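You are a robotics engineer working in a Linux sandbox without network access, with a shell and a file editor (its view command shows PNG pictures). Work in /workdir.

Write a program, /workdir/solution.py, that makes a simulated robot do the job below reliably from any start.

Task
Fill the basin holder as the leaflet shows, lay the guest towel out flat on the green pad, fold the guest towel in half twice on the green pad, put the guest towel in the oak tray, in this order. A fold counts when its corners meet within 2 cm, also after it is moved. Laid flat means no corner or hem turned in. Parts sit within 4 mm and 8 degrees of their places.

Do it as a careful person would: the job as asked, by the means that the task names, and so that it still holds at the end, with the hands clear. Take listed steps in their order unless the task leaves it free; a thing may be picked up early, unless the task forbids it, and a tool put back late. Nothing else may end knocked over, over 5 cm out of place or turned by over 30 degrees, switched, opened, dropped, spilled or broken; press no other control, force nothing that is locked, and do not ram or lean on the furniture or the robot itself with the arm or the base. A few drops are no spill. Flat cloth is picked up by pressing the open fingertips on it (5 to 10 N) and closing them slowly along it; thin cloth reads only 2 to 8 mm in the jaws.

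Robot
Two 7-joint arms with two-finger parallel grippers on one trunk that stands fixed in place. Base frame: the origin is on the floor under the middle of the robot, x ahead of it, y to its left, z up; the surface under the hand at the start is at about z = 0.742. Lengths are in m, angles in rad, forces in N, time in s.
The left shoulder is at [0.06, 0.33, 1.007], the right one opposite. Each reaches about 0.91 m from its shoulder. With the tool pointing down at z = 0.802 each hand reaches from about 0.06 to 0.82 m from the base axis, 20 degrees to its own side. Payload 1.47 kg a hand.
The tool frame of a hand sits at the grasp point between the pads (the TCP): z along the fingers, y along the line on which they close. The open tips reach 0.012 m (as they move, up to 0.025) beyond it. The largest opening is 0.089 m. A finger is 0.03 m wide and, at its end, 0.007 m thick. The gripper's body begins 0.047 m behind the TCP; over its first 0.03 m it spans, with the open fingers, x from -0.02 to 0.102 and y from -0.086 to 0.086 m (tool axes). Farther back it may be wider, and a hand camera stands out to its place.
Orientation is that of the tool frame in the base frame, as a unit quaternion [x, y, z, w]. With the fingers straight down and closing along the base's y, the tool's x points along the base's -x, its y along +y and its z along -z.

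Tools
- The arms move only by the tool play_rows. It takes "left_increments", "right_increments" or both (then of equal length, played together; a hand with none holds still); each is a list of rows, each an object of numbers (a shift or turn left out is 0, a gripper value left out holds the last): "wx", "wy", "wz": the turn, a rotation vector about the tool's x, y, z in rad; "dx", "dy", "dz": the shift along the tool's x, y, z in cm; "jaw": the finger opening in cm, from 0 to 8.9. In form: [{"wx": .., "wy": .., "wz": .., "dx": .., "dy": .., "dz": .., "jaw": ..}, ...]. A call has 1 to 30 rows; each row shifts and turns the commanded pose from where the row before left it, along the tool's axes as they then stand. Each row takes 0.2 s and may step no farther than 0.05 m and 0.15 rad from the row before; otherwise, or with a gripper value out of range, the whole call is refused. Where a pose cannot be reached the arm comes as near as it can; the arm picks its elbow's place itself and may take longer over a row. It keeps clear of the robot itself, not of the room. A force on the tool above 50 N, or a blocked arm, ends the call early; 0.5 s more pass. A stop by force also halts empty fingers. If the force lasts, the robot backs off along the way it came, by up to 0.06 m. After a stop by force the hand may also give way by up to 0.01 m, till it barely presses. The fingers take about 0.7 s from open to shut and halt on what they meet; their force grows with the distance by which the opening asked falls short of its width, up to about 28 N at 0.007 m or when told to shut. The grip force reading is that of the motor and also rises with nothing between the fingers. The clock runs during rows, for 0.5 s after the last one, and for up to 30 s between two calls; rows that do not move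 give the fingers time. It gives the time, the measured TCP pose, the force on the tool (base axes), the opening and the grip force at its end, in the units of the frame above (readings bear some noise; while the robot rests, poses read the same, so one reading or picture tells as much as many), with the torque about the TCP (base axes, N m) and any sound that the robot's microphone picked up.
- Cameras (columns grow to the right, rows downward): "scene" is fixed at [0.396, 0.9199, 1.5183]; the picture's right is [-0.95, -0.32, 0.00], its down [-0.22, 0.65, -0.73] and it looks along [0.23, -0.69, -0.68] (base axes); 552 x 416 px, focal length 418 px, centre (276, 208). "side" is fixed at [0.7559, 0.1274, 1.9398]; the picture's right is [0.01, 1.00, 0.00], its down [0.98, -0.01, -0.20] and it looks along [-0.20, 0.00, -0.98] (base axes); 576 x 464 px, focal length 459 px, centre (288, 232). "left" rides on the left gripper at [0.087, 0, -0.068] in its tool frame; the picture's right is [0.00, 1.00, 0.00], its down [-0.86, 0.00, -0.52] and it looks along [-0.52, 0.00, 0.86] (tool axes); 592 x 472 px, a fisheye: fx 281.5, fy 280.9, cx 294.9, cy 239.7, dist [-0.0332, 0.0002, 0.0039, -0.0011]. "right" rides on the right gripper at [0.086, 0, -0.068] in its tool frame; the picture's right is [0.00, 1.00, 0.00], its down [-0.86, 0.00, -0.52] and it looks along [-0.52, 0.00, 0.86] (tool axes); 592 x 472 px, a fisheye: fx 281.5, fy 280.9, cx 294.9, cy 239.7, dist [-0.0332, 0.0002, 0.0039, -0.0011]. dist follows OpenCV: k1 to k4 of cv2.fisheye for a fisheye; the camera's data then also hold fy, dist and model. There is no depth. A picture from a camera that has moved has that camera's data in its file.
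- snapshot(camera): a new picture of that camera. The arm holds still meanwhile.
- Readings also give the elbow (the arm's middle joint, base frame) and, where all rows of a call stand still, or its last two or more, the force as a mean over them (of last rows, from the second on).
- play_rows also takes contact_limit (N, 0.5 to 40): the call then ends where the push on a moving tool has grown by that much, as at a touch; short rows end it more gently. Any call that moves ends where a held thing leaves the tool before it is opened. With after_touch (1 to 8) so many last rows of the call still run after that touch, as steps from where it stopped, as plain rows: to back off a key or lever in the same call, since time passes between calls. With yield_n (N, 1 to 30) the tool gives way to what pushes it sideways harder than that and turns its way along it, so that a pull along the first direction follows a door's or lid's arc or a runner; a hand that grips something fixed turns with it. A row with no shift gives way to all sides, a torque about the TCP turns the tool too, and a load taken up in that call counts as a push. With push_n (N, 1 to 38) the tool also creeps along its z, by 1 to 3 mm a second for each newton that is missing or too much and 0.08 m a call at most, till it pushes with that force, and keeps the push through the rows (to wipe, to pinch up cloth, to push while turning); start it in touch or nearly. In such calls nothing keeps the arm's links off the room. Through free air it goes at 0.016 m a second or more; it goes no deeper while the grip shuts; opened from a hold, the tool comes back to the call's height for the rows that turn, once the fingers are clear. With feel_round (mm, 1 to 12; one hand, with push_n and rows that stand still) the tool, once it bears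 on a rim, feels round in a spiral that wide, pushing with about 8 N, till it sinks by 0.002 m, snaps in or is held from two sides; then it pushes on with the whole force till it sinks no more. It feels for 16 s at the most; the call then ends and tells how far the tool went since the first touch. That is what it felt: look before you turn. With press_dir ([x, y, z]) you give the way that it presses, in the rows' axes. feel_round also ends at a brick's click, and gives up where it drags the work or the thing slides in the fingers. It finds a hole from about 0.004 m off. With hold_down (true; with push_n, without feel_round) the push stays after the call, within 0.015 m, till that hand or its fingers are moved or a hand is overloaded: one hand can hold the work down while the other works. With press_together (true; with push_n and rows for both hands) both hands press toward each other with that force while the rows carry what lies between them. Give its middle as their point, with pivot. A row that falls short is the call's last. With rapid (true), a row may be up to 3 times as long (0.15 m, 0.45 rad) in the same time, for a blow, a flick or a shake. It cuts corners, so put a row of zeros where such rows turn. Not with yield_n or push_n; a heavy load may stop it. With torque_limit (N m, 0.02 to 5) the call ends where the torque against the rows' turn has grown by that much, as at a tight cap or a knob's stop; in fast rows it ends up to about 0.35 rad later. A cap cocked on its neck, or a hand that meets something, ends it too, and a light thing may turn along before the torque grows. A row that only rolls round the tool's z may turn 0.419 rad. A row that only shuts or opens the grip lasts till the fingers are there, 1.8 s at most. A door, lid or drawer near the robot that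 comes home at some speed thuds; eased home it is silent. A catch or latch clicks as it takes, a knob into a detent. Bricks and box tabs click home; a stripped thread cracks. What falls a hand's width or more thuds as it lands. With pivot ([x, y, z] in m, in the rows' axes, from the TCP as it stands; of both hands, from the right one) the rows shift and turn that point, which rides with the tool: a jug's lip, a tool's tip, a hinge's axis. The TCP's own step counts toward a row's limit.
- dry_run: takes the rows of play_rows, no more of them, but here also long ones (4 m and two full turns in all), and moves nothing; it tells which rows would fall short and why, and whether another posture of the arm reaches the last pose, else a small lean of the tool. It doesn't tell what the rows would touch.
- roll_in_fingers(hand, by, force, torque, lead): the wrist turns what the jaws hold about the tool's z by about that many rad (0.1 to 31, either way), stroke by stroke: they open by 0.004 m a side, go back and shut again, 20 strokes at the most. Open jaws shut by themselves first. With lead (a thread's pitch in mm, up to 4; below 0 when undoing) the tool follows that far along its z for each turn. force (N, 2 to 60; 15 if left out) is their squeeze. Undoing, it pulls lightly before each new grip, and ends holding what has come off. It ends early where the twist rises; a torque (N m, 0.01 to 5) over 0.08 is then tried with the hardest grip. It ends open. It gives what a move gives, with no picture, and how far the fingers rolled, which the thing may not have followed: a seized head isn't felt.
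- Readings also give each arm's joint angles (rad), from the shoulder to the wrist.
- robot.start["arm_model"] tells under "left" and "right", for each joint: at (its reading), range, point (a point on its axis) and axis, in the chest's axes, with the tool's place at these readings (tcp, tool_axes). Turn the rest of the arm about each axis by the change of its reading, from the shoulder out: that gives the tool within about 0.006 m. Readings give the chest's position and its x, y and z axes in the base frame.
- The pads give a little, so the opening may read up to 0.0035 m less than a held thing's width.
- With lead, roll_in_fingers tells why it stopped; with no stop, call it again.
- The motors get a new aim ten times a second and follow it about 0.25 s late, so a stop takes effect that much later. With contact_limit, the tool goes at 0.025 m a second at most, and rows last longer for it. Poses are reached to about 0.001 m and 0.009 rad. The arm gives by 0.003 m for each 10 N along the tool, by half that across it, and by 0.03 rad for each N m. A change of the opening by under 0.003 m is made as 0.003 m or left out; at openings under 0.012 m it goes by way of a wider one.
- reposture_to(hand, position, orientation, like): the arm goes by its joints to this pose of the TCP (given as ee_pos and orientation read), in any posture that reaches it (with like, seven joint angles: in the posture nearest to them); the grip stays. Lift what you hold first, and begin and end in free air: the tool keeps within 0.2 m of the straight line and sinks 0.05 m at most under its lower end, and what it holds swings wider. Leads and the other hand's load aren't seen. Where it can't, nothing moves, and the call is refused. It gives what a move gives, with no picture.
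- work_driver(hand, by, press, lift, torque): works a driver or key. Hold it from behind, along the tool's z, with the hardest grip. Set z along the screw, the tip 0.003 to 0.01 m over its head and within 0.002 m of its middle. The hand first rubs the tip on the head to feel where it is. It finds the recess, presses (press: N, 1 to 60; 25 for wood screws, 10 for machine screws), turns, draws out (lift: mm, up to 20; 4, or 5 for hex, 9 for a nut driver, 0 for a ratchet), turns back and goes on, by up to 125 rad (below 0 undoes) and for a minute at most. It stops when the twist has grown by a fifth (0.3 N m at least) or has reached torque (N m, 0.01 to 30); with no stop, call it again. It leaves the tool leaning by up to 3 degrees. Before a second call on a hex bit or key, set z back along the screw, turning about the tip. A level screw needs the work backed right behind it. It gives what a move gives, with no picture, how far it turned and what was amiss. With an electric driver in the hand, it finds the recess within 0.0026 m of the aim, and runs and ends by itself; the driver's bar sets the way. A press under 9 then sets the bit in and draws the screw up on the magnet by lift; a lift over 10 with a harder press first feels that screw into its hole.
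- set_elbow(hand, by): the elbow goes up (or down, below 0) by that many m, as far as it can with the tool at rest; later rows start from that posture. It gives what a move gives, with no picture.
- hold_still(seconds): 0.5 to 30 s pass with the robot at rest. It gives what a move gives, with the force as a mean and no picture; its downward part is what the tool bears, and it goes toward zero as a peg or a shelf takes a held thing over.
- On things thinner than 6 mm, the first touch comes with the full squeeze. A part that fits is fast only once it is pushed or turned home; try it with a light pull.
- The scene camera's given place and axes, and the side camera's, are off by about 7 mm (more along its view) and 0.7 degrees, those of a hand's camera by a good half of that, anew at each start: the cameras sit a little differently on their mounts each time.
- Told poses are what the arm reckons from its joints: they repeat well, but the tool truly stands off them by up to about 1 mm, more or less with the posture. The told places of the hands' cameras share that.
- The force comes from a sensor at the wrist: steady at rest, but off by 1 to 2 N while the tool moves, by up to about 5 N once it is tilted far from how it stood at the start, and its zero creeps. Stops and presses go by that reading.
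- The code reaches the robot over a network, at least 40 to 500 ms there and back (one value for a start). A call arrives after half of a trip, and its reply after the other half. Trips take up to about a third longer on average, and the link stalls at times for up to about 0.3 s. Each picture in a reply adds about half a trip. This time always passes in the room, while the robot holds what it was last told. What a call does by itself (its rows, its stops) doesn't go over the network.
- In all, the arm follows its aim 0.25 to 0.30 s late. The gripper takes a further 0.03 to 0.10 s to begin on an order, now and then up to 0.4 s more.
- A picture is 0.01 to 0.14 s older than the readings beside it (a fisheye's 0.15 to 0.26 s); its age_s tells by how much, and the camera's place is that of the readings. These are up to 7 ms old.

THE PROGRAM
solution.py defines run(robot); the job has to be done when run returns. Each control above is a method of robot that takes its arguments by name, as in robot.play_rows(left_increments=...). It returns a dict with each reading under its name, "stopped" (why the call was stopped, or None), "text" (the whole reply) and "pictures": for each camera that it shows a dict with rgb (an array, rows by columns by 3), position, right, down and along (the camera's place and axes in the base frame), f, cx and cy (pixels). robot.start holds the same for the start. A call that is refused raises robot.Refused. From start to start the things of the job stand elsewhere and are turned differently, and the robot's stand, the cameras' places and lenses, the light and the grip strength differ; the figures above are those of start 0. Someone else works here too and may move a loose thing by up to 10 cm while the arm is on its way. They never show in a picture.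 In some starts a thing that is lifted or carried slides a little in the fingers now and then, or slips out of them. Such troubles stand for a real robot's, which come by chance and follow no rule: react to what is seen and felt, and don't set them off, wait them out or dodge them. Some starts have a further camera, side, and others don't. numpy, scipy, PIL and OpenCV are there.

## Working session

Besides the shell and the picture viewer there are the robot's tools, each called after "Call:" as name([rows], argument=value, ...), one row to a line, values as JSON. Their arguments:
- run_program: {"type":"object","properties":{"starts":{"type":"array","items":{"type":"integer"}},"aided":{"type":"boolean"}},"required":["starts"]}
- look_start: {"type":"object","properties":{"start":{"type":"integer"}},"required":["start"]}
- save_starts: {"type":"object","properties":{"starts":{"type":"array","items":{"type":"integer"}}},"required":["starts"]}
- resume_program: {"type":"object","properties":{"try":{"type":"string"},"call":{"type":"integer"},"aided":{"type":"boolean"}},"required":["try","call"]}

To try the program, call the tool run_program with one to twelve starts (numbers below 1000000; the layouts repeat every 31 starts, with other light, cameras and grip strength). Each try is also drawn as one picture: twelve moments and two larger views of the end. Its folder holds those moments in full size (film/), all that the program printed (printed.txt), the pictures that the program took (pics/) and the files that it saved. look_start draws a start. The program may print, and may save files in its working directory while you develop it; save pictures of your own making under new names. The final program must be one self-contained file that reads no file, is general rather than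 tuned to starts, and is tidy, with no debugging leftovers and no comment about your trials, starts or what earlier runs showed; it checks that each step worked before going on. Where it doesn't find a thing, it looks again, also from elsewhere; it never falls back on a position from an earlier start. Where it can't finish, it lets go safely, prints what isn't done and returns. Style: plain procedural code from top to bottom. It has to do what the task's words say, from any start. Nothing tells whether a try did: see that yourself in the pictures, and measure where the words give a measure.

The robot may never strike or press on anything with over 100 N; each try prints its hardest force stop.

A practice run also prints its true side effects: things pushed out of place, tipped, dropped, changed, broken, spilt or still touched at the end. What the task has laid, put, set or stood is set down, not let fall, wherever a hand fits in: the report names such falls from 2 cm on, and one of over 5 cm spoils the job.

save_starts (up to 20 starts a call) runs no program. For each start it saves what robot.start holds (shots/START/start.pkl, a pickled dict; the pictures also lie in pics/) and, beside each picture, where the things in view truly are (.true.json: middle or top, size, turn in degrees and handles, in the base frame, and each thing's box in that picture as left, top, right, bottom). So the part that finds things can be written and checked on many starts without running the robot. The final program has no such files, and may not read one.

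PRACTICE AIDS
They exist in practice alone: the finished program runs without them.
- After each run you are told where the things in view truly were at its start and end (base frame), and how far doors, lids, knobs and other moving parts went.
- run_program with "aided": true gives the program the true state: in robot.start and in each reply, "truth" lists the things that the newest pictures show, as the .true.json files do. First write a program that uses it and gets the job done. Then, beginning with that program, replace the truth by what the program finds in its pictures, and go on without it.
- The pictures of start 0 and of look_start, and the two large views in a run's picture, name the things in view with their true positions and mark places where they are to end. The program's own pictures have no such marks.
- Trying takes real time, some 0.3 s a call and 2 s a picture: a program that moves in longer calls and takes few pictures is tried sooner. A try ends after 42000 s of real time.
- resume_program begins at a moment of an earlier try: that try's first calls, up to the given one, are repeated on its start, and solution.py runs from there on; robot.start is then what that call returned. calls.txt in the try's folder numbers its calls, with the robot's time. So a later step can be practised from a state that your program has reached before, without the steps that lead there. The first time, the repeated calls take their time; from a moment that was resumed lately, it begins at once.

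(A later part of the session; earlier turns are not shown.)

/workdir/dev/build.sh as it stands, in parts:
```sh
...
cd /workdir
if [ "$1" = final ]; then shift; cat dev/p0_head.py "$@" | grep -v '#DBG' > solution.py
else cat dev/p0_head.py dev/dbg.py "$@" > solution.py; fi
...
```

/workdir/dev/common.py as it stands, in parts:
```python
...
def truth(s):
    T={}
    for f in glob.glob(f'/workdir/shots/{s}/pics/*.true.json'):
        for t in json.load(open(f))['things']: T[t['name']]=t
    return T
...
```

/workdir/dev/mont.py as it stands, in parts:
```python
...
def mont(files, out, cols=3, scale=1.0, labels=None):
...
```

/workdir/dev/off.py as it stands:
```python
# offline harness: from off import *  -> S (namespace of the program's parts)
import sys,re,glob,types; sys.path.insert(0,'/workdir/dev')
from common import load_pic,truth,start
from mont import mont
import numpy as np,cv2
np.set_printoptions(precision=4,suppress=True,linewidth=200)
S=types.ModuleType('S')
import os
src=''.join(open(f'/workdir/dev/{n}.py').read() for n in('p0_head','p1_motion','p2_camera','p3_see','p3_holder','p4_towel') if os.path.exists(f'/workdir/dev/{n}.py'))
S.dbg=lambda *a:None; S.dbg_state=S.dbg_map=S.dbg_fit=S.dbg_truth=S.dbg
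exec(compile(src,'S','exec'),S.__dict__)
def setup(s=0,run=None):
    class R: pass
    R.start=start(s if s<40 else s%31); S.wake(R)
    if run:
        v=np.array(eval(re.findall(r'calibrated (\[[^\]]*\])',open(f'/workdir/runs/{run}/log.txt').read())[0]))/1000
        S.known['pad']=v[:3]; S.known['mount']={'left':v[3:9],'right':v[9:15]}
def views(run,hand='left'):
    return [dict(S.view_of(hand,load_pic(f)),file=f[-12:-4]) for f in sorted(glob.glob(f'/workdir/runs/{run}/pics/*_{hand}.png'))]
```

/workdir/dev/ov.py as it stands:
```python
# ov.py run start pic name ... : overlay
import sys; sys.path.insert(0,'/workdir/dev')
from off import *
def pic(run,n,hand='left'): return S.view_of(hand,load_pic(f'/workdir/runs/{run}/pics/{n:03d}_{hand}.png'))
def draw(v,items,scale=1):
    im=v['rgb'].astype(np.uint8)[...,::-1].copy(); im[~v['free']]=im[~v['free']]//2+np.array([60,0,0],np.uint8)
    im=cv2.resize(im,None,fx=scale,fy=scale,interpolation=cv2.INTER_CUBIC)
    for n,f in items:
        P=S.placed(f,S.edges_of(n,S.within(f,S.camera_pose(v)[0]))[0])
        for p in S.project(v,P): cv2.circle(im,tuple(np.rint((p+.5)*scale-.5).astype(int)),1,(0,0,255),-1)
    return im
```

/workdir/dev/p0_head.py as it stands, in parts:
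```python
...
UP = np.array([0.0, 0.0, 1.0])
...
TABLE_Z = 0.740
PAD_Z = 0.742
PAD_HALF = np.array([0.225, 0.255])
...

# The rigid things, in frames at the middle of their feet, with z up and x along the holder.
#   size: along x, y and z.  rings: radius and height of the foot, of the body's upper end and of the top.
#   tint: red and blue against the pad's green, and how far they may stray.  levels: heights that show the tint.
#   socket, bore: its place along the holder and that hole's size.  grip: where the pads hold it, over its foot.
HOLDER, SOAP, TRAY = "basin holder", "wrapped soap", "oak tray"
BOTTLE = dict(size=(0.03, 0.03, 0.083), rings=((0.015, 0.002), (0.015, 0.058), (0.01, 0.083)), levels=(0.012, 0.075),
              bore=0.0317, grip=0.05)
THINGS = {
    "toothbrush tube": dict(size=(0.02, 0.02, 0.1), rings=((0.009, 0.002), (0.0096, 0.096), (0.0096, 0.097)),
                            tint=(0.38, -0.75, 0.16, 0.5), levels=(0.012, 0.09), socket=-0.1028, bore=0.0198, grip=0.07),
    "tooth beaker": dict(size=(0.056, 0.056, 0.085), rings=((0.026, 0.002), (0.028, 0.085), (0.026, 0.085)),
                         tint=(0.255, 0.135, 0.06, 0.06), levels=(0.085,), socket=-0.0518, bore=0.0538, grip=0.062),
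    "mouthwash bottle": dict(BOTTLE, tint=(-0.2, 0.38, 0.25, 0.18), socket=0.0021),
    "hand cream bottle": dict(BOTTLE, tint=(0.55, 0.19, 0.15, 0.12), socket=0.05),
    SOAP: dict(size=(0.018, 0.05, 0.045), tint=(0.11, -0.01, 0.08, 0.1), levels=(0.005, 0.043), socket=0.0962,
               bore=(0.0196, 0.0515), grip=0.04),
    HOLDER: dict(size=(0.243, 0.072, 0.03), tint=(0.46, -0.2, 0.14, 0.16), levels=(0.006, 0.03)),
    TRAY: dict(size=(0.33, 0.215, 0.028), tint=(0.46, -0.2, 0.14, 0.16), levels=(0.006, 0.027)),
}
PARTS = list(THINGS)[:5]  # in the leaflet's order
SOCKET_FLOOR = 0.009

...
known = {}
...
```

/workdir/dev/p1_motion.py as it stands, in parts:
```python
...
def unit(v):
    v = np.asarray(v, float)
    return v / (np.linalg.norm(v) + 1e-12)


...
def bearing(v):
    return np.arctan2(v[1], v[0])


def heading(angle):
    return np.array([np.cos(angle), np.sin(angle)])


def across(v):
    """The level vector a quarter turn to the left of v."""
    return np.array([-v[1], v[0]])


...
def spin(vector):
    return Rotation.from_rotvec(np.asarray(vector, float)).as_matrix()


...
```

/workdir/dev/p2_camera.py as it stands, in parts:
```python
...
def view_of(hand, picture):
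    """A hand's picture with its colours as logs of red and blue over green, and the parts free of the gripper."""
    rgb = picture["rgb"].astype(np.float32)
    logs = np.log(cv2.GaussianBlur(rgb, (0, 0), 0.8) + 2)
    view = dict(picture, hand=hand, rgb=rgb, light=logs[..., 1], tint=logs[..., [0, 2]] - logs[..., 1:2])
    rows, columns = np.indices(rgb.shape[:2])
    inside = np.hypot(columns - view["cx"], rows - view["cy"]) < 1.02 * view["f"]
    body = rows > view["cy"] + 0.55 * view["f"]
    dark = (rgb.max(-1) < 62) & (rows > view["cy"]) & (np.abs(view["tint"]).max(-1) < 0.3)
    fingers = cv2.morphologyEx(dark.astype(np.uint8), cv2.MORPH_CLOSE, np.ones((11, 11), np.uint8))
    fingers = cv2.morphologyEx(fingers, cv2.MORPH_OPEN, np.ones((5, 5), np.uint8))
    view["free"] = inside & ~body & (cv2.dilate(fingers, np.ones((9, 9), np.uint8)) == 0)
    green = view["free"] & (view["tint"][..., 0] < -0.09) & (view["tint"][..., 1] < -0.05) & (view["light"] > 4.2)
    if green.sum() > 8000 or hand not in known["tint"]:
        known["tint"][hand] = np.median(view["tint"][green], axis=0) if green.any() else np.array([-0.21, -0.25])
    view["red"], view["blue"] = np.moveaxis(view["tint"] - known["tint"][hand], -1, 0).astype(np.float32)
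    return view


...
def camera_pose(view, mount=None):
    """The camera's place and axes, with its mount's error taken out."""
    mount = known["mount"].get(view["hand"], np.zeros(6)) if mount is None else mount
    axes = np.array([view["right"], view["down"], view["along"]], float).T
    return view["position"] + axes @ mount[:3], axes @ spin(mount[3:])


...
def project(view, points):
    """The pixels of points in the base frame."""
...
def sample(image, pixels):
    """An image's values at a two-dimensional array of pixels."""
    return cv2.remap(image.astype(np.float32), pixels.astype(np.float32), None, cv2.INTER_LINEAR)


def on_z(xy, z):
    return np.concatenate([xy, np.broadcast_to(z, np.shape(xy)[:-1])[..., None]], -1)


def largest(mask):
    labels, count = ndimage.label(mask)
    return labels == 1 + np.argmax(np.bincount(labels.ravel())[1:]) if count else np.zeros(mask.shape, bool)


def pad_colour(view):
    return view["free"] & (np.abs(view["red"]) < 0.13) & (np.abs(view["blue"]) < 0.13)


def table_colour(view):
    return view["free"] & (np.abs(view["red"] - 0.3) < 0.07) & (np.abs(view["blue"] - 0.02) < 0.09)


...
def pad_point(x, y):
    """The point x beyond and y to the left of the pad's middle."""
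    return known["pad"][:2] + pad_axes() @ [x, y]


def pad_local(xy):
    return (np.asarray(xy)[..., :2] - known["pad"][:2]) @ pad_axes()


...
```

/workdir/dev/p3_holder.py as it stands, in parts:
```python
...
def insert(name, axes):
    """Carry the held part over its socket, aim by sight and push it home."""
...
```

View /workdir/v/a.png

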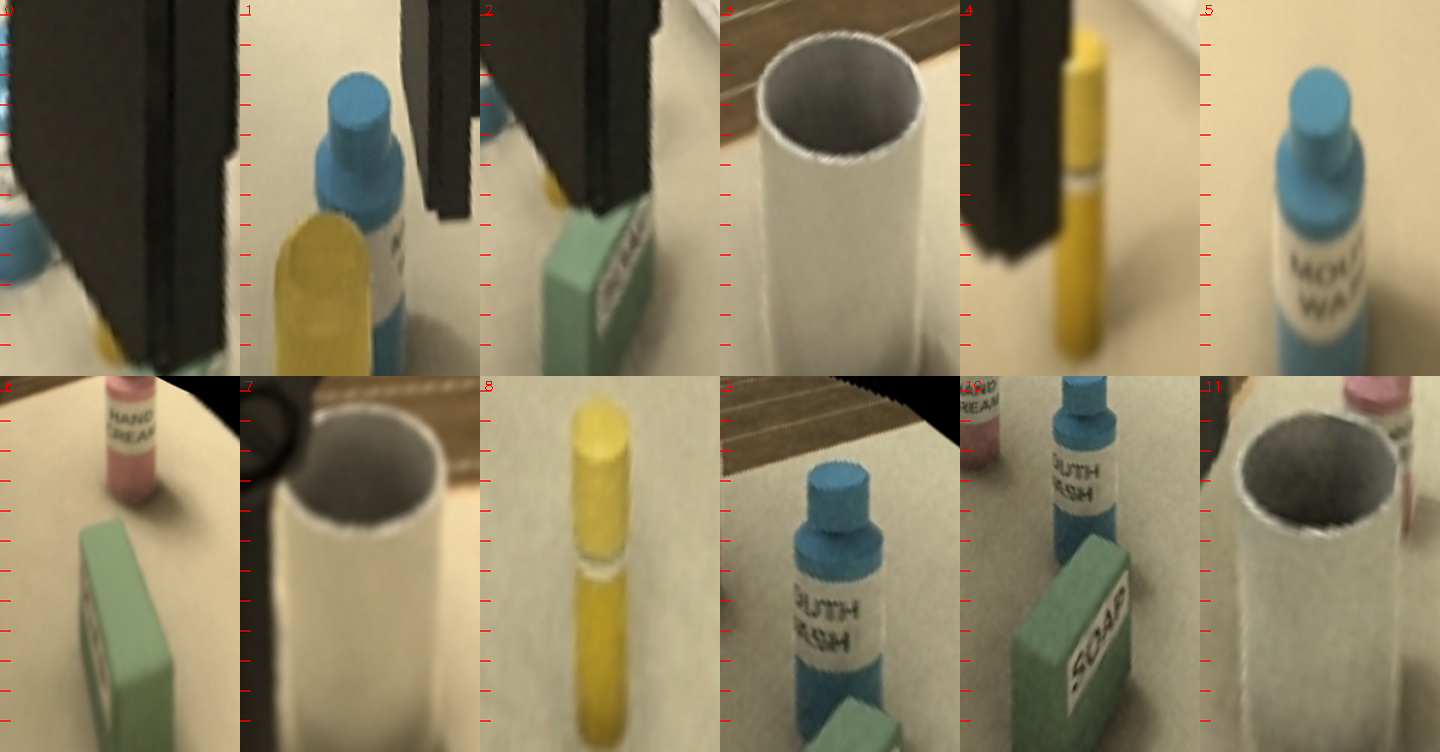

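```bash
cd /workdir/dev; cp p3_see.py old_p3_see.txt; cp p3_holder.py old_p3_holder.txt
python3 - <<'E'
import re
s=open('p0_head.py').read()
a=s.index('# The rigid things'); b=s.index('PARTS = list')
s=s[:a]+'''# The rigid things, in frames at the middle of their feet, with z up and x along the holder.
#   size: along x, y and z.  rings: radius and height of the foot, of the body's upper end and of the top.
#   tint: red and blue against the pad's green, and how far they may stray.  label: the heights of a pale band.
#   socket, bore: its place along the holder and that hole's size.  grip: where the pads hold it, over its foot.
HOLDER, SOAP, TRAY = "basin holder", "wrapped soap", "oak tray"
BOTTLE = dict(size=(0.03, 0.03, 0.083), rings=((0.015, 0.002), (0.015, 0.058), (0.01, 0.083)), label=(0.024, 0.05),
              bore=0.0317, grip=0.05)
WOOD = (0.46, -0.2, 0.14, 0.16)
THINGS = {
    "toothbrush tube": dict(size=(0.02, 0.02, 0.1), rings=((0.009, 0.002), (0.0096, 0.096), (0.0096, 0.097)),
                            tint=(0.38, -0.75, 0.16, 0.5), label=(0.06, 0.064), socket=-0.1028, bore=0.0198, grip=0.07),
    "tooth beaker": dict(size=(0.056, 0.056, 0.085), rings=((0.026, 0.002), (0.028, 0.085), (0.026, 0.085)),
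                         tint=(0.255, 0.135, 0.06, 0.06), socket=-0.0518, bore=0.0538, grip=0.062),
    "mouthwash bottle": dict(BOTTLE, tint=(-0.2, 0.38, 0.25, 0.18), socket=0.0021),
    "hand cream bottle": dict(BOTTLE, tint=(0.55, 0.19, 0.15, 0.12), socket=0.05),
    SOAP: dict(size=(0.018, 0.05, 0.045), tint=(0.11, -0.01, 0.08, 0.1), label=(0.023, 0.04), socket=0.0962,
               bore=(0.0196, 0.0515), grip=0.04),
    HOLDER: dict(size=(0.243, 0.072, 0.03), tint=WOOD),
    TRAY: dict(size=(0.33, 0.215, 0.028), tint=WOOD),
}
'''+s[b:]
open('p0_head.py','w').write(s)
s=open('p2_camera.py').read()
a=s.index('    fingers = cv2.morphologyEx(dark'); b=s.index('    green = view')
s=s[:a]+'''    fingers = ndimage.binary_propagation(body, mask=body | ndimage.binary_opening(dark, iterations=2))
    fingers = cv2.morphologyEx(fingers.astype(np.uint8), cv2.MORPH_CLOSE, np.ones((11, 11), np.uint8))
    view["free"] = inside & (cv2.dilate(fingers, np.ones((9, 9), np.uint8)) == 0)
'''+s[b:]
open('p2_camera.py','w').write(s)
E
cat > p3_see.py <<'E'
# ---------------------------------------------------------------- seeing rigid things

CELL = 0.002
CELLS = np.moveaxis(np.mgrid[0.2:1.1:CELL, -0.75:0.8:CELL], 0, -1)


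def cell_of(xy):
    """The indices of the cells at these places."""
    index = np.clip(np.rint((np.asarray(xy)[..., :2] - CELLS[0, 0]) / CELL), 0, np.array(CELLS.shape[:2]) - 1).astype(int)
    return index[..., 0], index[..., 1]


def cells_near(xy, reach):
    (top, bottom), (first, last) = cell_of([xy[:2] - reach, xy[:2] + reach])
    return CELLS[top:bottom + 1, first:last + 1]


def map_table(views):
    """Note the cells that show bare table or pad, and the table's extent."""
    bare = np.zeros(CELLS.shape[:2], bool)
    for view in views:
        bare |= sample(pad_colour(view) | table_colour(view), project(view, on_z(CELLS, TABLE_Z))) > 0.5
    bare = largest(ndimage.binary_opening(ndimage.binary_closing(bare, iterations=2), iterations=4))
    bare &= pad_local(CELLS)[..., 0] > -PAD_HALF[0] - 0.03
    closed = ndimage.distance_transform_edt(ndimage.distance_transform_edt(~bare) * CELL < 0.06) * CELL > 0.055
    known["bare"], known["table"] = bare, ndimage.binary_fill_holes(closed | known.get("table", bare))


def placed(frame, points):
    """Points given in a frame (origin, axes), in the base frame."""
    return frame[0] + np.asarray(points, float) @ frame[1].T


def within(frame, points):
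    """Points of the base frame, in a frame."""
    return (np.asarray(points, float) - frame[0]) @ frame[1]


def level_at(xy):
    return PAD_Z if (np.abs(pad_local(xy)) < PAD_HALF).all() else TABLE_Z


def upright(xy, yaw=0.0):
    return at(xy, level_at(xy)), spin(yaw * UP)


def fallen(name, xy, yaw):
    """The frame of a part that lies with its middle at this place and its top toward yaw."""
    thickness, _, height = THINGS[name]["size"]
    return at(xy - heading(yaw) * height / 2, level_at(xy) + thickness / 2), spin(yaw * UP) @ spin([0, np.pi / 2, 0])


def lies(frame):
    return frame[1][2, 2] < 0.5


def middle_of(name, frame):
    return placed(frame, THINGS[name]["size"][2] / 2 * UP)


def ring(radius, z, angles, x=0.0):
    """Points on a level circle, and its way at each."""
    return on_z([x, 0] + radius * heading(angles).T, z), on_z(heading(angles + np.pi / 2).T, 0.0)


def segment(a, b, count):
    """Points on a straight edge, clear of its ends, and its way at each."""
    a, b = np.array(a, float), np.array(b, float)
    return a + np.linspace(0.12, 0.88, count)[:, None] * (b - a), np.tile(unit(b - a), (count, 1))


def rectangle(length, width, z, x=0.0):
    corners = [(x + a * length / 2, b * width / 2, z) for a, b in ((1, 1), (-1, 1), (-1, -1), (1, -1))]
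    return [segment(a, b, 4 + int(np.hypot(a[0] - b[0], a[1] - b[1]) / 0.008)) for a, b in zip(corners, np.roll(corners, 1, 0))]


def round_edges(thing, eye):
    (foot, low), (waist, high), (top, height) = thing["rings"]
    facing, arc = bearing(eye), np.linspace(-1, 1, 12)
    edges = [ring(top, height, facing + np.pi + np.linspace(-1, 1, 24) * (3.0 if top > 0.02 else 1.6))]
    if eye[2] < height:
        edges = [ring(top, height, facing + 1.1 * arc)]
    if np.hypot(*eye[:2]) > 1.5 * waist + 0.15 * abs(eye[2]):
        graze = np.arccos(waist / np.hypot(*eye[:2]))
        edges += [segment(at(foot * heading(side), low), at(waist * heading(side), high), 12) for side in (facing - graze, facing + graze)]
        edges.append(ring(foot, low, facing + np.pi * (eye[2] < 0) + 1.1 * arc))
        edges += [ring(waist, z, facing + 0.8 * arc[::2] + 0.07) for z in thing.get("label", ())]
    return edges


def soap_edges(thing, eye):
    """The edges of the faces that look toward the eye, and those of the label."""
    half, middle = np.array(thing["size"]) / 2, thing["size"][2] / 2 * UP
    edges = []
    for axis in range(3):
        first, second = np.eye(3)[axis - 1], np.eye(3)[axis - 2]
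        for normals in ((a * first, b * second) for a in (1, -1) for b in (1, -1)):
            centre, reach = middle + sum(normals) * half, np.eye(3)[axis] * half
            if max(normal @ unit(eye - centre) for normal in normals) > 0.15:
                edges.append(segment(centre - reach, centre + reach, 4 + int(half[axis] / 0.004)))
    if abs(unit(eye - middle)[0]) > 0.4:
        edges += [segment((np.sign(eye[0]) * half[0], -0.02, z), (np.sign(eye[0]) * half[0], 0.02, z), 8) for z in thing["label"]]
    return edges


def edges_of(name, eye):
    """Points on the edges that a thing shows to an eye, and the edges' ways, all in the thing's frame."""
    thing = THINGS[name]
    if name in PARTS:
        edges = soap_edges(thing, eye) if name == SOAP else round_edges(thing, eye)
    else:
        edges = rectangle(*thing["size"])
    for part in PARTS if name == HOLDER else ():
        socket, bore, height = THINGS[part]["socket"], THINGS[part]["bore"], thing["size"][2]
        if part not in known["seated"]:
            edges += rectangle(*bore, height, socket) if part == SOAP else [ring(bore / 2, height, np.arange(16) * np.pi / 8, socket)]
    return np.concatenate([points for points, _ in edges]), np.concatenate([ways for _, ways in edges])


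def spine(name, frame):
    """Points along a part's middle line."""
    return placed(frame, np.linspace(0.006, THINGS[name]["size"][2] - 0.004, 9)[:, None] * UP)


def unhidden(eye, points, but):
    """Which of these points no other part hides from the eye."""
    clear = np.ones(len(points), bool)
    sights = points - eye
    for name in PARTS:
        if name != but and name in known["frames"]:
            balls = spine(name, known["frames"][name]) - eye
            share = np.clip(balls @ sights.T / (sights ** 2).sum(1), 0, 1)
            gaps = np.linalg.norm(share[..., None] * sights - balls[:, None], axis=-1)
            clear &= gaps.min(0) > THINGS[name]["size"][1] / 2 + 0.002
    if but in known["seated"]:
        clear &= points[:, 2] > TABLE_Z + THINGS[HOLDER]["size"][2] + 0.003
    return clear


def likeness(view, name, pixels):
    """From 0 to 1, how much each of these pixels has a thing's tint."""
    red, blue, red_spread, blue_spread = THINGS[name]["tint"]
    off = ((sample(view["red"], pixels) - red) / red_spread) ** 2 + ((sample(view["blue"], pixels) - blue) / blue_spread) ** 2
    return np.exp(-off ** 2)


def match_edges(view, name, frame, reach):
    """For a thing's edge points in a view: those points, the edge pixels within reach, the normals, the contrasts."""
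    eye = camera_pose(view)[0]
    local, ways = edges_of(name, within(frame, eye))
    points = placed(frame, local)
    pixels = project(view, points)
    normals = across((project(view, points + 1e-4 * ways @ frame[1].T) - pixels).T).T
    normals /= np.linalg.norm(normals, axis=1, keepdims=True) + 1e-12
    width = 1.5 + reach * view["f"] / np.linalg.norm(points - eye, axis=1).mean()
    offsets = np.arange(-width - 2, width + 2.1, 0.25)
    lines = pixels[:, None] + offsets[:, None] * normals[:, None]
    colours = sample(view["rgb"], lines)
    change = ndimage.gaussian_filter1d(colours, 3.0, axis=1, order=1) * 4 / (colours.mean((1, 2))[:, None, None] + 15)
    slope = np.linalg.norm(change - 0.6 * change.mean(-1, keepdims=True), axis=-1)
    peaks = (slope >= np.roll(slope, 1, 1)) & (slope > np.roll(slope, -1, 1)) & (np.abs(offsets) <= width)
    own = 0.4 + ndimage.maximum_filter1d(likeness(view, name, lines), 21, axis=1)
    best = np.argmax(peaks * own * np.sqrt(slope) * np.exp(-0.7 * (offsets / width) ** 2), axis=1)
    each = np.arange(len(points))
    seen = (sample(view["free"], lines).min(1) > 0.9) & unhidden(eye, points, name)
    return local[seen], lines[each, best][seen], normals[seen], (slope * peaks)[each, best][seen]


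def fit(name, views, frame, freedom, reaches=(0.005, 0.003, 0.001)):
    """Move a frame till the thing's edges lie on those in the views. Gives it, and how well they match, from 0 to 1.

    Each row of freedom is a shift and a turn in the base frame, of the size that may be expected."""
    def moved(values):
        twist = values @ freedom
        return frame[0] + twist[:3], spin(twist[3:]) @ frame[1]

    def misses(values):
        now = moved(values)
        return np.concatenate([((project(view, placed(now, local)) - found) * normals).sum(1)
                               for view, (local, found, normals, _) in zip(views, matches)])

    values = np.zeros(len(freedom))
    for reach in reaches:
        matches = [match_edges(view, name, moved(values), reach) for view in views]
        weights = np.minimum(1, np.concatenate([match[3] for match in matches]) / 0.03)
        if len(weights) < 12:
            return frame, 0.0
        values = least_squares(lambda values: np.r_[weights * misses(values), 0.5 * values], values,
                               loss="cauchy", f_scale=0.4 + 250 * reach, max_nfev=15).x
    return moved(values), np.mean(weights * np.exp(-(misses(values) / 1.2) ** 4))


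def on_table(name, frame):
    """The ways in which a thing on the table can be off."""
    sizes = [0.005, 0.005, 0.0005 * (name == HOLDER), 0, 0, 0.1 * ("rings" not in THINGS[name] or lies(frame))]
    return np.diag(sizes)[np.flatnonzero(sizes)]


def tinted(name, views, points):
    """For each of a two-dimensional array of points, how much it has the thing's tint in the views that show it."""
    total, count = 0.0, 0.2
    for view in views:
        pixels = project(view, points)
        shown = sample(view["free"], pixels)
        if points.size < 100:
            shown = shown * unhidden(camera_pose(view)[0], points.reshape(-1, 3), name).reshape(shown.shape)
        total, count = total + shown * likeness(view, name, pixels), count + shown
    return total / count


def shows_tint(name, views, frame):
    """How much a thing's top has its tint, if it is in this frame."""
    length, width, height = THINGS[name]["size"]
    marks = [(0, 0, height - 0.003), (0, 0, height - 0.007)]
    if name not in PARTS:
        marks = [(x, y * (width / 2 - 0.004), height) for x in np.linspace(-0.45, 0.45, 8) * length for y in (1, -1)]
    return np.percentile(tinted(name, views, placed(frame, [marks])), 70)


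def spots(name, views, cells, level, half, count):
    """The places and turns at which a level rectangle, or a disc, best explains a thing's tint over these cells."""
    prints = (tinted(name, views, on_z(cells, TABLE_Z + level)) * known["table"][cell_of(cells)]).astype(np.float32)
    reach = int(np.linalg.norm(half) / CELL) + 8
    grid = np.moveaxis(np.mgrid[-reach:reach + 1, -reach:reach + 1], 0, -1) * CELL
    yaws, scores = np.arange(0, np.pi, 0.006 / max(half)) if len(half) == 2 else [0.0], []
    for yaw in yaws:
        local = np.abs(grid @ np.array([heading(yaw), across(heading(yaw))]).T)
        beyond = (local - half).max(-1) if len(half) == 2 else np.linalg.norm(local, axis=-1) - half[0]
        inside, halo = beyond < -0.001, (beyond > 0.004) & (beyond < 0.013)
        scores.append(cv2.filter2D(prints, -1, inside / inside.sum() - halo / halo.sum(), borderType=cv2.BORDER_CONSTANT))
    turns, scores, found = np.argmax(scores, axis=0), np.max(scores, axis=0), []
    while len(found) < count and scores.max() > 0.15:
        best = np.unravel_index(scores.argmax(), scores.shape)
        found.append((cells[best], yaws[turns[best]]))
        scores[np.linalg.norm(cells - cells[best], axis=-1) < max(half)] = 0
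    return found


def verified(name, views, guess, reaches=(0.005, 0.003, 0.001)):
    """A guess at a thing's frame after fitting, and its merit: how well the edges match, if the tint is right."""
    frame, match = fit(name, views, guess, on_table(name, guess), reaches)
    return frame, match * min(1, shows_tint(name, views, frame) / 0.4)


def locate(name, views, cells):
    """The frame of a thing that stands or lies over these cells, or None."""
    thing = THINGS[name]
    length, width, height = thing["size"]
    half = [thing["rings"][2][0]] if "rings" in thing else [length / 2, width / 2]
    guesses = [upright(xy, yaw + turn) for xy, yaw in spots(name, views, cells, height - 0.002, half, 3)
               for turn in ((0, np.pi) if name == HOLDER else (0,))]
    if name in PARTS:
        guesses += [fallen(name, xy, yaw + turn) for xy, yaw in spots(name, views, cells, length * 0.7, [height / 2, width / 2], 2)
                    for turn in np.arange(0, 6, np.pi / 2 if name == SOAP else np.pi)]
    results = [verified(name, views, guess) for guess in guesses]
    frame, merit = max(results, key=lambda result: result[1] - 0.05 * lies(result[0]), default=(None, 0))
    dbg("locate", name, frame and (frame[0], lies(frame)), sorted([(round(m, 2), int(lies(f))) for f, m in results])[::-1][:3])  #DBG
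    known["last"] = results  #DBG
    return frame if merit > 0.45 else None


E
cat > t_see2.py <<'E'
import sys,time; sys.path.insert(0,'/workdir/dev')
from ov import *
for s in map(int,sys.argv[1:]):
    run=f'015_start{s}'; setup(s,run); Vs=views(run); T=truth(s); cells=S.cells_near(np.array([.63,.36]),.42)
    S.map_table(Vs[:6]); print('==',s)
    for sub in (Vs[:6],Vs[3:6]):
      S.known['frames']={}
      for n in [S.HOLDER]+S.PARTS:
        t0=time.time(); f=S.locate(n,sub,cells); R=sorted([(round(float(m),2),int(S.lies(g)),int(1000*np.linalg.norm((S.middle_of(n,g)-T[n]['centre'])[:2]))) for g,m in S.known['last']])[::-1]
        if f is not None: S.known['frames'][n]=f
        dy='' if f is None or 'rings' in S.THINGS[n] else round((np.degrees(S.bearing(f[1][:,0]))-T[n]['yaw']+90)%(180 if n==S.SOAP else 360)-90,1)
        print(n[:9],R[:3],dy,end=' | ')
      print(round(time.time()-t0,1))
E
cd ..; python3 dev/t_see2.py 1 9 26 18 2>&1 | tail -20
```

```text
== 1
basin hol [(0.96, 0, 1), (0.61, 0, 1), (0.42, 0, 124)] -0.3 | toothbrus [(0.88, 0, 1), (0.88, 0, 1), (0.55, 1, 40)]  | tooth bea [(0.75, 0, 1), (0.6, 1, 386), (0.58, 1, 386)]  | mouthwash [(0.73, 0, 1), (0.44, 1, 26), (0.42, 1, 25)]  | hand crea [(0.71, 0, 1), (0.46, 1, 26), (0.43, 1, 26)]  | wrapped s [(0.8, 0, 1), (0.47, 1, 6), (0.45, 1, 6)] 0.5 | 0.7
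basin hol [(0.95, 0, 1), (0.6, 0, 1), (0.38, 0, 123)] -0.4 | toothbrus [(0.88, 0, 1), (0.88, 0, 1), (0.42, 1, 39)]  | tooth bea [(0.74, 0, 1), (0.6, 1, 386), (0.6, 1, 385)]  | mouthwash [(0.72, 0, 1), (0.36, 0, 12), (0.35, 0, 13)]  | hand crea [(0.65, 0, 1), (0.43, 0, 7), (0.36, 0, 9)]  | wrapped s [(0.82, 0, 0), (0.39, 1, 10), (0.38, 1, 7)] 2.3 | 0.5
== 9
basin hol [(0.96, 0, 0), (0.58, 0, 0), (0.34, 0, 118)] -0.0 | toothbrus [(0.91, 0, 0), (0.91, 0, 0), (0.41, 0, 2)]  | tooth bea [(0.76, 0, 1), (0.41, 1, 408), (0.39, 1, 407)]  | mouthwash [(0.75, 0, 1), (0.75, 0, 1), (0.39, 1, 26)]  | hand crea [(0.77, 0, 0), (0.4, 0, 18), (0.38, 0, 6)]  | wrapped s [(0.78, 0, 0), (0.36, 0, 24), (0.35, 1, 6)] -0.6 | 0.8
basin hol [(0.6, 0, 3), (0.45, 0, 9), (0.38, 0, 532)] -3.6 | toothbrus [(0.92, 0, 0), (0.92, 0, 0), (0.34, 1, 39)]  | tooth bea [(0.41, 0, 476), (0.38, 1, 895), (0.36, 1, 691)]  | mouthwash [(0.74, 0, 1), (0.73, 0, 1), (0.67, 0, 0)]  | hand crea [(0.76, 0, 0), (0.34, 0, 10), (0.29, 0, 8)]  | wrapped s [(0.83, 0, 0), (0.36, 0, 23), (0.32, 0, 25)] 0.2 | 0.5
== 26
basin hol [(0.97, 0, 0), (0.56, 0, 0), (0.42, 0, 533)] -0.1 | toothbrus [(0.86, 0, 0), (0.44, 1, 40), (0.24, 0, 9)]  | tooth bea [(0.78, 0, 0), (0.55, 1, 320), (0.54, 1, 319)]  | mouthwash [(0.76, 0, 1), (0.39, 1, 18), (0.35, 0, 19)]  | hand crea [(0.76, 0, 0), (0.76, 0, 0), (0.28, 0, 5)]  | wrapped s [(0.86, 0, 0), (0.4, 0, 24), (0.35, 0, 27)] 1.3 | 0.8
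basin hol [(0.95, 0, 0), (0.51, 0, 9), (0.42, 0, 534)] -0.1 | toothbrus [(0.86, 0, 0), (0.28, 0, 18), (0.24, 0, 7)]  | tooth bea [(0.83, 0, 0), (0.55, 1, 320), (0.55, 1, 319)]  | mouthwash [(0.81, 0, 0), (0.78, 0, 1), (0.33, 1, 17)]  | hand crea [(0.74, 0, 0), (0.67, 0, 0), (0.37, 0, 5)]  | wrapped s [(0.89, 0, 0), (0.48, 0, 16), (0.31, 1, 4)] 0.5 | 0.5
== 18
basin hol [(0.52, 0, 568), (0.48, 0, 566), (0.46, 0, 506)] -12.7 | toothbrus [(0.8, 0, 0), (0.79, 0, 0), (0.48, 1, 40)]  | tooth bea [(0.78, 0, 1), (0.52, 1, 282), (0.51, 1, 284)]  | mouthwash [(0.79, 0, 0), (0.77, 0, 0), (0.44, 0, 19)]  | hand crea [(0.72, 0, 1), (0.7, 0, 0), (0.41, 0, 4)]  | wrapped s [(0.81, 0, 0), (0.49, 1, 14), (0.46, 1, 14)] -1.4 | 0.8
basin hol [(0.52, 0, 500), (0.51, 0, 555), (0.49, 0, 500)] 167.9 | toothbrus [(0.83, 0, 0), (0.51, 1, 40), (0.41, 1, 17)]  | tooth bea [(0.84, 0, 0), (0.52, 1, 283), (0.5, 1, 284)]  | mouthwash [(0.79, 0, 0), (0.53, 0, 19), (0.49, 0, 20)]  | hand crea [(0.72, 0, 0), (0.42, 0, 6), (0.35, 0, 9)]  | wrapped s [(0.81, 0, 0), (0.5, 1, 14), (0.48, 1, 14)] -1.8 | 0.5
```

```bash
cd /workdir; python3 - <<'E'
import sys; sys.path.insert(0,'/workdir/dev')
from ov import *
ims=[]
for s in (18,9,1,13):
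    run=f'015_start{s}'; setup(s,run); Vs=views(run)
    S.map_table(Vs[:6]); K=S.known
    im=np.zeros(K['bare'].shape+(3,),np.uint8); im[K['table']]=(80,0,0); im[K['bare']]=(120,120,120)
    im[...,2]=np.maximum(im[...,2],255*S.tinted(S.HOLDER,Vs[3:6],S.on_z(S.CELLS,.768)))
    ims.append(im[::-1,::-1][:,:520].copy())
    if s in(18,9): ims.append(S.sample(Vs[4]['rgb'],S.project(Vs[4],S.on_z(S.CELLS,.74))).astype(np.uint8)[::-1,::-1,::-1][:,:520].copy())
mont(ims,'/workdir/v/a.png',3,0.9)
E
```

```text
(no output)
```

View /workdir/v/a.png

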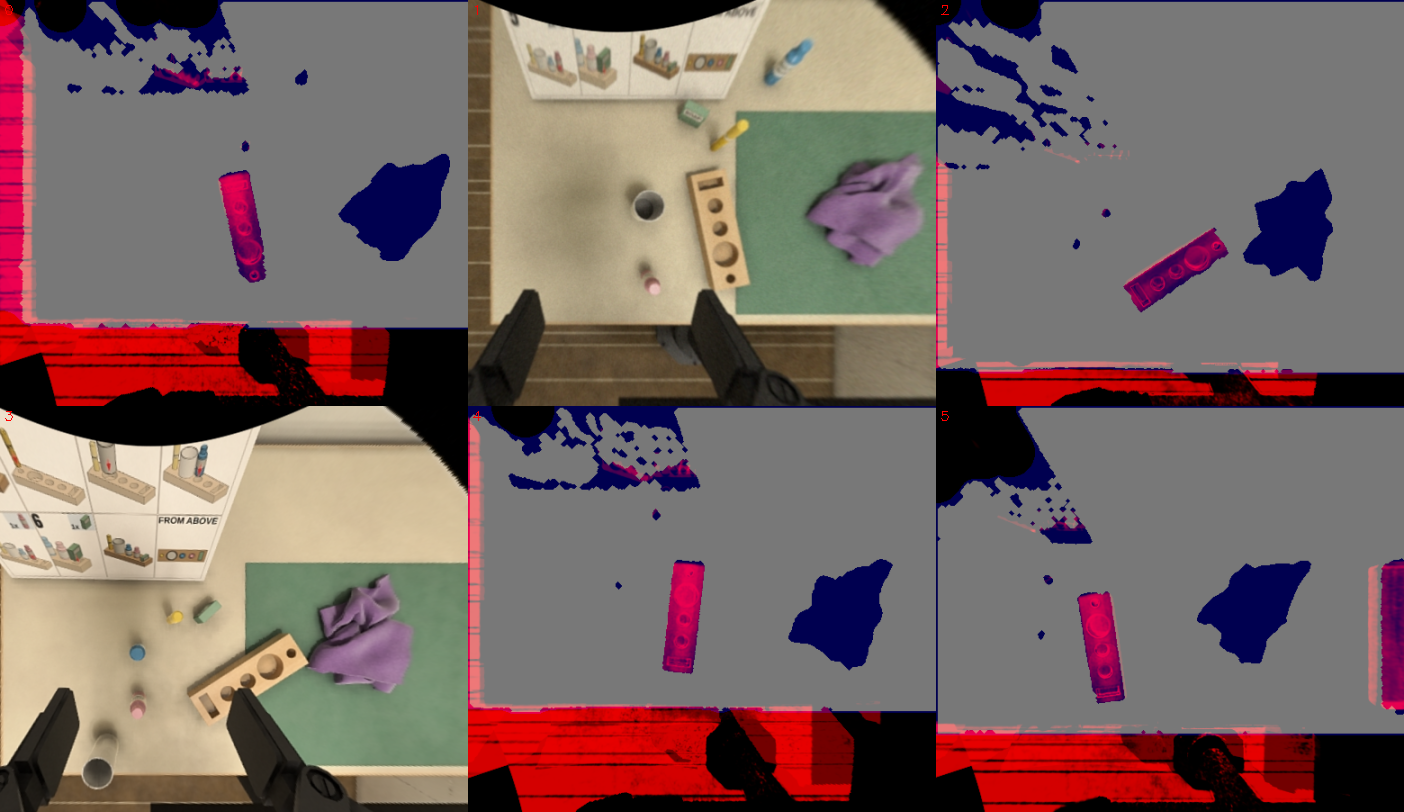

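```bash
cd /workdir; python3 - <<'E'
import sys; sys.path.insert(0,'/workdir/dev')
from ov import *
for s in (1,5,9,13,18,23,25,26,29,30):
    run=f'015_start{s}'; setup(s,run); Vs=views(run)[2:6]; T=truth(s); o=[]
    t=T[S.HOLDER]; f=S.upright(np.array(t['centre'][:2]),np.radians(t['yaw']))
    P={'hold':S.placed(f,[(x,y*.031,.03) for x in np.linspace(0,.11,8) for y in(1,-1)]),
       'table':S.on_z(np.array([S.pad_point(x,y) for x in np.linspace(-.2,.1,5) for y in np.linspace(.62,.74,4)]),.74)}
    for n in S.PARTS: P[n[:7]]=np.array([[*T[n]['centre'][:2],.74+S.THINGS[n]['size'][2]-.004]])
    for k,p in P.items():
        r=[]
        for v in Vs:
            px=S.project(v,p[None]); ok=S.sample(v['free'],px)[0]>.9
            if ok.any(): r.append([np.median(S.sample(v[c],px)[0][ok]) for c in('red','blue')])
        r=np.array(r).reshape(-1,2)
        o.append(k[:4]+(' %.2f:%.2f %.2f:%.2f'%(r[:,0].min(),r[:,0].max(),r[:,1].min(),r[:,1].max()) if len(r) else '-').replace('0.','.'))
    print(s,' | '.join(o))
E
```

```text
1 hold .39:.41 -.12:-.05 | tabl .29:.30 .03:.04 | toot .35:.37 -.59:-.51 | toot .27:.30 .06:.12 | mout -.23:-.19 .37:.39 | hand .45:.55 .20:.20 | wrap .07:.10 -.05:.03
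5 hold .36:.40 -.12:-.06 | tabl .28:.29 .04:.05 | toot .27:.36 -.64:-.47 | toot .27:.28 .06:.08 | mout -.24:-.21 .39:.40 | hand .49:.52 .20:.23 | wrap .07:.09 -.03:.03
9 hold .38:.40 -.13:-.03 | tabl .28:.30 .03:.04 | toot .36:.39 -.71:-.62 | toot .28:.29 .08:.08 | mout -.24:-.17 .36:.39 | hand .49:.54 .19:.21 | wrap .07:.08 -.03:.01
13 hold .37:.40 -.10:-.04 | tabl .28:.28 .04:.05 | toot .33:.37 -.63:-.06 | toot .26:.27 .12:.14 | mout -.22:-.09 .37:.40 | hand .47:.53 .21:.23 | wrap .07:.08 -.03:.03
18 hold .40:.41 -.13:-.07 | tabl .29:.30 .03:.04 | toot .35:.40 -.72:-.51 | toot .25:.30 .08:.12 | mout -.22:-.15 .37:.38 | hand .39:.55 .19:.21 | wrap .07:.38 -.59:.01
23 hold .39:.41 -.15:-.08 | tabl .29:.30 .02:.04 | toot .33:.37 -.64:-.40 | toot .25:.28 .04:.14 | mout -.23:-.17 .36:.38 | hand .41:.53 .20:.20 | wrap .07:.08 -.03:.01
25 hold .39:.42 -.13:-.01 | tabl .30:.31 .02:.04 | toot .36:.38 -.61:-.49 | toot .28:.28 .06:.07 | mout -.23:-.16 .38:.39 | hand .45:.56 .18:.21 | wrap .07:.10 -.01:.01
26 hold .38:.41 -.12:-.07 | tabl .29:.30 .02:.03 | toot .35:.38 -.63:-.56 | toot .26:.27 .08:.11 | mout -.23:-.22 .36:.37 | hand .48:.54 .19:.20 | wrap .07:.08 .00:.01
29 hold .40:.42 -.13:-.05 | tabl .30:.31 .02:.03 | toot .38:.39 -.63:-.61 | toot .26:.29 .07:.12 | mout -.22:-.19 .36:.37 | hand .44:.55 .19:.20 | wrap .06:.09 -.03:.01
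30 hold .39:.41 -.12:-.05 | tabl .29:.30 .03:.04 | toot .37:.38 -.64:-.60 | toot .26:.30 .01:.09 | mout -.24:-.22 .37:.39 | hand .45:.56 .19:.21 | wrap .07:.08 -.02:.01
```

```bash
cd /workdir/dev; python3 - <<'E'
s=open('p0_head.py').read()
s=s.replace('WOOD = (0.46, -0.2, 0.14, 0.16)','WOOD = (0.44, -0.16, 0.13, 0.17)').replace('(0.255, 0.135, 0.06, 0.06)','(0.265, 0.12, 0.06, 0.065)').replace('(0.11, -0.01, 0.08, 0.1)','(0.09, -0.01, 0.065, 0.1)').replace('(0.55, 0.19, 0.15, 0.12)','(0.53, 0.2, 0.16, 0.12)')
open('p0_head.py','w').write(s)
s=open('p2_camera.py').read()
s=s.replace('(np.abs(view["red"] - 0.3) < 0.07) & (np.abs(view["blue"] - 0.02) < 0.09)','(np.abs(view["red"] - 0.3) < 0.06) & (np.abs(view["blue"] - 0.02) < 0.06)')
open('p2_camera.py','w').write(s)
s=open('p3_see.py').read()
a=s.index('def map_table'); b=s.index('def placed')
s=s[:a]+'''def map_table(views):
    """Note the cells that show bare table or pad, and how far the table reaches to the robot and to the left."""
    bare, shown = 0.0, 0.0
    for view in views:
        pixels = project(view, on_z(CELLS, TABLE_Z))
        bare, shown = bare + sample(pad_colour(view) | table_colour(view), pixels), shown + sample(view["free"], pixels)
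    bare = largest(ndimage.binary_opening(ndimage.binary_closing(bare > 0.5 * shown + 0.1, iterations=2), iterations=4))
    x, y = np.moveaxis(pad_local(CELLS), -1, 0)
    if "table" not in known:
        known["table"] = (x > -PAD_HALF[0] - 0.02) & (y < np.percentile(y[bare & (x < 0)], 99) - 0.01)
    known["bare"] = bare & known["table"]


'''+s[b:]
open('p3_see.py','w').write(s)
E
cd ..; python3 dev/t_see2.py 1 5 9 13 18 23 25 26 29 30 2>&1 | sed 's/, /,/g;s/0\././g' | python3 -c "
import sys,re
for l in sys.stdin:
    print(re.sub(r'(\w{4})[\w ]+ \[(\([^)]*\)),?(\([^)]*\))?[^]]*\]',r'\1\2\3',l.strip()))"
```

```text
== 1
basi(.96,0,1)(.61,0,1) -.3 | toot(.88,0,1)(.88,0,1)  | toot(.75,0,1)(.6,1,386)  | mout(.73,0,1)(.44,1,26)  | hand(.72,0,1)(.54,0,1)  | wrap(.8,0,1)(.48,1,13) .1 | .8
basi(.96,0,1)(.59,0,1) -.4 | toot(.88,0,1)(.88,0,1)  | toot(.81,0,1)(.61,1,385)  | mout(.72,0,1)(.36,0,12)  | hand(.66,0,1)(.65,0,1)  | wrap(.81,0,0)(.37,1,10) 2.0 | .5
== 5
basi(.96,0,0)(.57,0,0) .3 | toot(.84,0,0)(.46,0,1)  | toot(.7,0,0)(.41,1,407)  | mout(.75,0,0)(.38,0,3)  | hand(.71,0,0)(.33,0,18)  | wrap(.81,0,0)(.43,1,15) .1 | .7
basi(.97,0,0)(.57,0,0) .2 | toot(.83,0,0)(.4,1,41)  | toot(.8,0,0)(.39,1,407)  | mout(.73,0,0)(.35,0,20)  | hand(.7,0,0)(.3,0,18)  | wrap(.84,0,0)(.34,1,9) -1.0 | .5
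== 9
basi(.96,0,0)(.58,0,0) .0 | toot(.91,0,0)(.91,0,0)  | toot(.76,0,1)(.41,1,408)  | mout(.75,0,1)(.75,0,1)  | hand(.77,0,0)(.39,0,18)  | wrap(.79,0,0)(.35,0,24) -.9 | .7
basi(.98,0,0)(.61,0,0) -.2 | toot(.92,0,0)(.92,0,0)  | toot(.71,0,1)(.38,1,785)  | mout(.74,0,1)(.73,0,1)  | hand(.75,0,0)(.35,0,9)  | wrap(.84,0,0)(.37,0,22) -.0 | .5
== 13
basi(.99,0,1)(.61,0,1) .3 | toot(.86,0,1)(.85,0,1)  | toot(.8,0,0)(.47,1,103)  | mout(.78,0,1)(.39,0,19)  | hand(.79,0,1)(.48,0,20)  | wrap(.87,0,1)(.45,0,20) -.2 | .8
basi(.99,0,1)(.61,0,1) .2 | toot(.91,0,1)(.9,0,1)  | toot(.84,0,0)(.43,1,103)  | mout(.74,0,1)(.36,0,13)  | hand(.78,0,0)(.77,0,0)  | wrap(.87,0,1)(.45,0,25) .2 | .5
== 18
basi(.97,0,1)(.62,0,1) -.2 | toot(.8,0,0)(.79,0,0)  | toot(.78,0,1)(.52,1,282)  | mout(.79,0,0)(.77,0,0)  | hand(.72,0,1)(.6,0,0)  | wrap(.8,0,0)(.5,1,14) -1.1 | .6
basi(.97,0,1)(.62,0,1) -.1 | toot(.83,0,0)(.51,1,40)  | toot(.84,0,0)(.53,1,283)  | mout(.79,0,0)(.53,0,19)  | hand(.71,0,0)(.43,0,4)  | wrap(.79,0,0)(.53,1,15) -1.5 | .5
== 23
basi(.97,0,1)(.64,0,1) .7 | toot(.9,0,0)(.9,0,0)  | toot(.85,0,0)(.56,1,379)  | mout(.76,0,0)(.53,0,2)  | hand(.8,0,1)(.69,0,0)  | wrap(.88,0,1)(.46,1,12) -.7 | .8
basi(.99,0,1)(.65,0,1) .7 | toot(.91,0,0)(.51,1,40)  | toot(.86,0,1)(.53,1,378)  | mout(.71,0,1)(.71,0,0)  | hand(.77,0,0)(.47,0,6)  | wrap(.91,0,1)(.5,0,22) .2 | .5
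== 25
basi(.97,0,0)(.6,0,0) .5 | toot(.82,0,0)(.82,0,0)  | toot(.71,0,1)(.34,1,789)  | mout(.73,0,1)(.43,0,3)  | hand(.68,0,0)(.67,0,0)  | wrap(.87,0,0)(.55,1,14) -1.6 | .8
basi(.99,0,0)(.61,0,0) .6 | toot(.84,0,0)(.84,0,0)  | toot(.37,1,767)(.37,1,766)  | mout(.68,0,0)(.4,0,7)  | hand(.74,0,1)(.73,0,1)  | wrap(.88,0,0)(.67,1,15) -.6 | .5
== 26
basi(.97,0,0)(.57,0,0) -.1 | toot(.86,0,0)(.44,1,40)  | toot(.78,0,0)(.54,1,320)  | mout(.76,0,1)(.39,1,18)  | hand(.76,0,0)(.76,0,0)  | wrap(.87,0,0)(.48,0,16) 1.3 | .8
basi(.97,0,0)(.55,0,4) -.1 | toot(.86,0,0)(.28,0,18)  | toot(.83,0,0)(.55,1,320)  | mout(.81,0,0)(.78,0,1)  | hand(.75,0,0)(.6,0,0)  | wrap(.89,0,0)(.48,0,16) .6 | .5
== 29
basi(.97,0,0)(.59,0,0) .4 | toot(.91,0,0)(.91,0,0)  | toot(.88,0,0)(.45,1,262)  | mout(.78,0,0)(.39,1,50)  | hand(.78,0,1)(.75,0,1)  | wrap(.84,0,0)(.44,0,25) 1.1 | .8
basi(.99,0,0)(.61,0,4) .3 | toot(.9,0,0)(.38,1,39)  | toot(.93,0,0)(.48,1,266)  | mout(.8,0,0)(.43,0,18)  | hand(.74,0,1)(.44,0,7)  | wrap(.92,0,0)(.42,0,25) -.4 | .6
== 30
basi(.93,0,1)(.56,0,1) .0 | toot(.89,0,1)(.89,0,1)  | toot(.84,0,0)(.49,1,385)  | mout(.77,0,1)(.34,0,10)  | hand(.74,0,0)(.44,0,4)  | wrap(.84,0,0)(.38,0,23) .4 | .8
basi(.99,0,1)(.6,0,1) -.0 | toot(.9,0,1)(.44,1,39)  | toot(.49,1,385)(.45,1,385)  | mout(.79,0,1)(.37,0,8)  | hand(.73,0,1)(.4,0,9)  | wrap(.85,0,0)(.42,0,23) -.1 | .5
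```

```bash
cd /workdir/dev; python3 - <<'E'
s=open('p3_see.py').read()
s=s.replace('''    """Note the cells that show bare table or pad, and how far the table reaches to the robot and to the left."""''','''    """Note the cells that show bare table or pad, and those of the table that are clear of the leaflet."""''')
s=s.replace('''        known["table"] = (x > -PAD_HALF[0] - 0.02) & (y < np.percentile(y[bare & (x < 0)], 99) - 0.01)
''','''        paper = (tinted(BEAKER, views, on_z(CELLS, TABLE_Z)) > 0.3) & (x > 0)
        paper = ndimage.binary_opening(ndimage.binary_closing(paper, np.ones((21, 21))), np.ones((41, 41)))
        known["table"] = (x > -PAD_HALF[0] - 0.02) & (y < np.percentile(y[bare & (x < 0)], 99) - 0.01) & ~paper
''')
open('p3_see.py','w').write(s)
s=open('p0_head.py').read()
s=s.replace('HOLDER, SOAP, TRAY = "basin holder", "wrapped soap", "oak tray"','HOLDER, BEAKER, SOAP, TRAY = "basin holder", "tooth beaker", "wrapped soap", "oak tray"').replace('    "tooth beaker": dict(size=(0.056, 0.056, 0.085), rings=((0.026, 0.002), (0.028, 0.085), (0.026, 0.085)),\n                         tint','    BEAKER: dict(size=(0.056, 0.056, 0.085), rings=((0.026, 0.002), (0.028, 0.085), (0.026, 0.085)),\n                 tint')
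open('p0_head.py','w').write(s)
E
cd ..; python3 - <<'E'
import sys; sys.path.insert(0,'/workdir/dev')
from ov import *
ims=[]
for s in (25,30,18):
    run=f'015_start{s}'; setup(s,run); Vs=views(run)
    S.map_table(Vs[:6]); K=S.known
    im=np.zeros(K['bare'].shape+(3,),np.uint8); im[K['table']]=(150,0,0); im[K['bare']]=(120,120,120)
    im[...,2]=np.maximum(im[...,2],255*S.tinted(S.BEAKER,Vs[3:6],S.on_z(S.CELLS,.823)))
    ims.append(im[::-1,::-1][:,:520].copy())
    S.locate(S.BEAKER,Vs[3:6],S.cells_near(np.array([.63,.36]),.42)); print([(f[0],round(m,2)) for f,m in K['last']])
    if s==30: ims+= [v['rgb'].astype(np.uint8)[...,::-1].copy() for v in Vs[3:6]]
mont([ims[0],ims[1],ims[5]]+ims[2:5],'/workdir/v/a.png',3,0.85)
E
```

```text
[(array([0.2996, 0.2315, 0.74  ]), np.float64(0.27)), (array([ 1.039 , -0.0443,  0.74  ]), np.float64(0.22)), (array([1.0381, 0.0227, 0.74  ]), np.float64(0.26)), (array([ 1.028 , -0.0653,  0.768 ]), np.float64(0.34)), (array([1.0269, 0.0186, 0.768 ]), np.float64(0.34)), (array([ 1.0273, -0.0236,  0.768 ]), np.float64(0.37)), (array([1.0257, 0.0638, 0.768 ]), np.float64(0.37))]
[(array([0.8211, 0.4571, 0.74  ]), np.float64(0.24)), (array([0.4768, 0.4809, 0.74  ]), np.float64(0.79)), (array([0.7981, 0.3277, 0.74  ]), np.float64(0.23)), (array([0.8135, 0.2763, 0.768 ]), np.float64(0.37)), (array([0.8372, 0.3594, 0.768 ]), np.float64(0.32)), (array([0.8637, 0.584 , 0.768 ]), np.float64(0.31)), (array([0.8567, 0.6668, 0.768 ]), np.float64(0.31))]
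[(array([0.6355, 0.4119, 0.74  ]), np.float64(0.84)), (array([0.852 , 0.4224, 0.74  ]), np.float64(0.27)), (array([0.856 , 0.2907, 0.74  ]), np.float64(0.33)), (array([0.8785, 0.5543, 0.768 ]), np.float64(0.14)), (array([0.8531, 0.6375, 0.768 ]), np.float64(0.29)), (array([0.679 , 0.4148, 0.768 ]), np.float64(0.22)), (array([0.6007, 0.4493, 0.768 ]), np.float64(0.29))]
```

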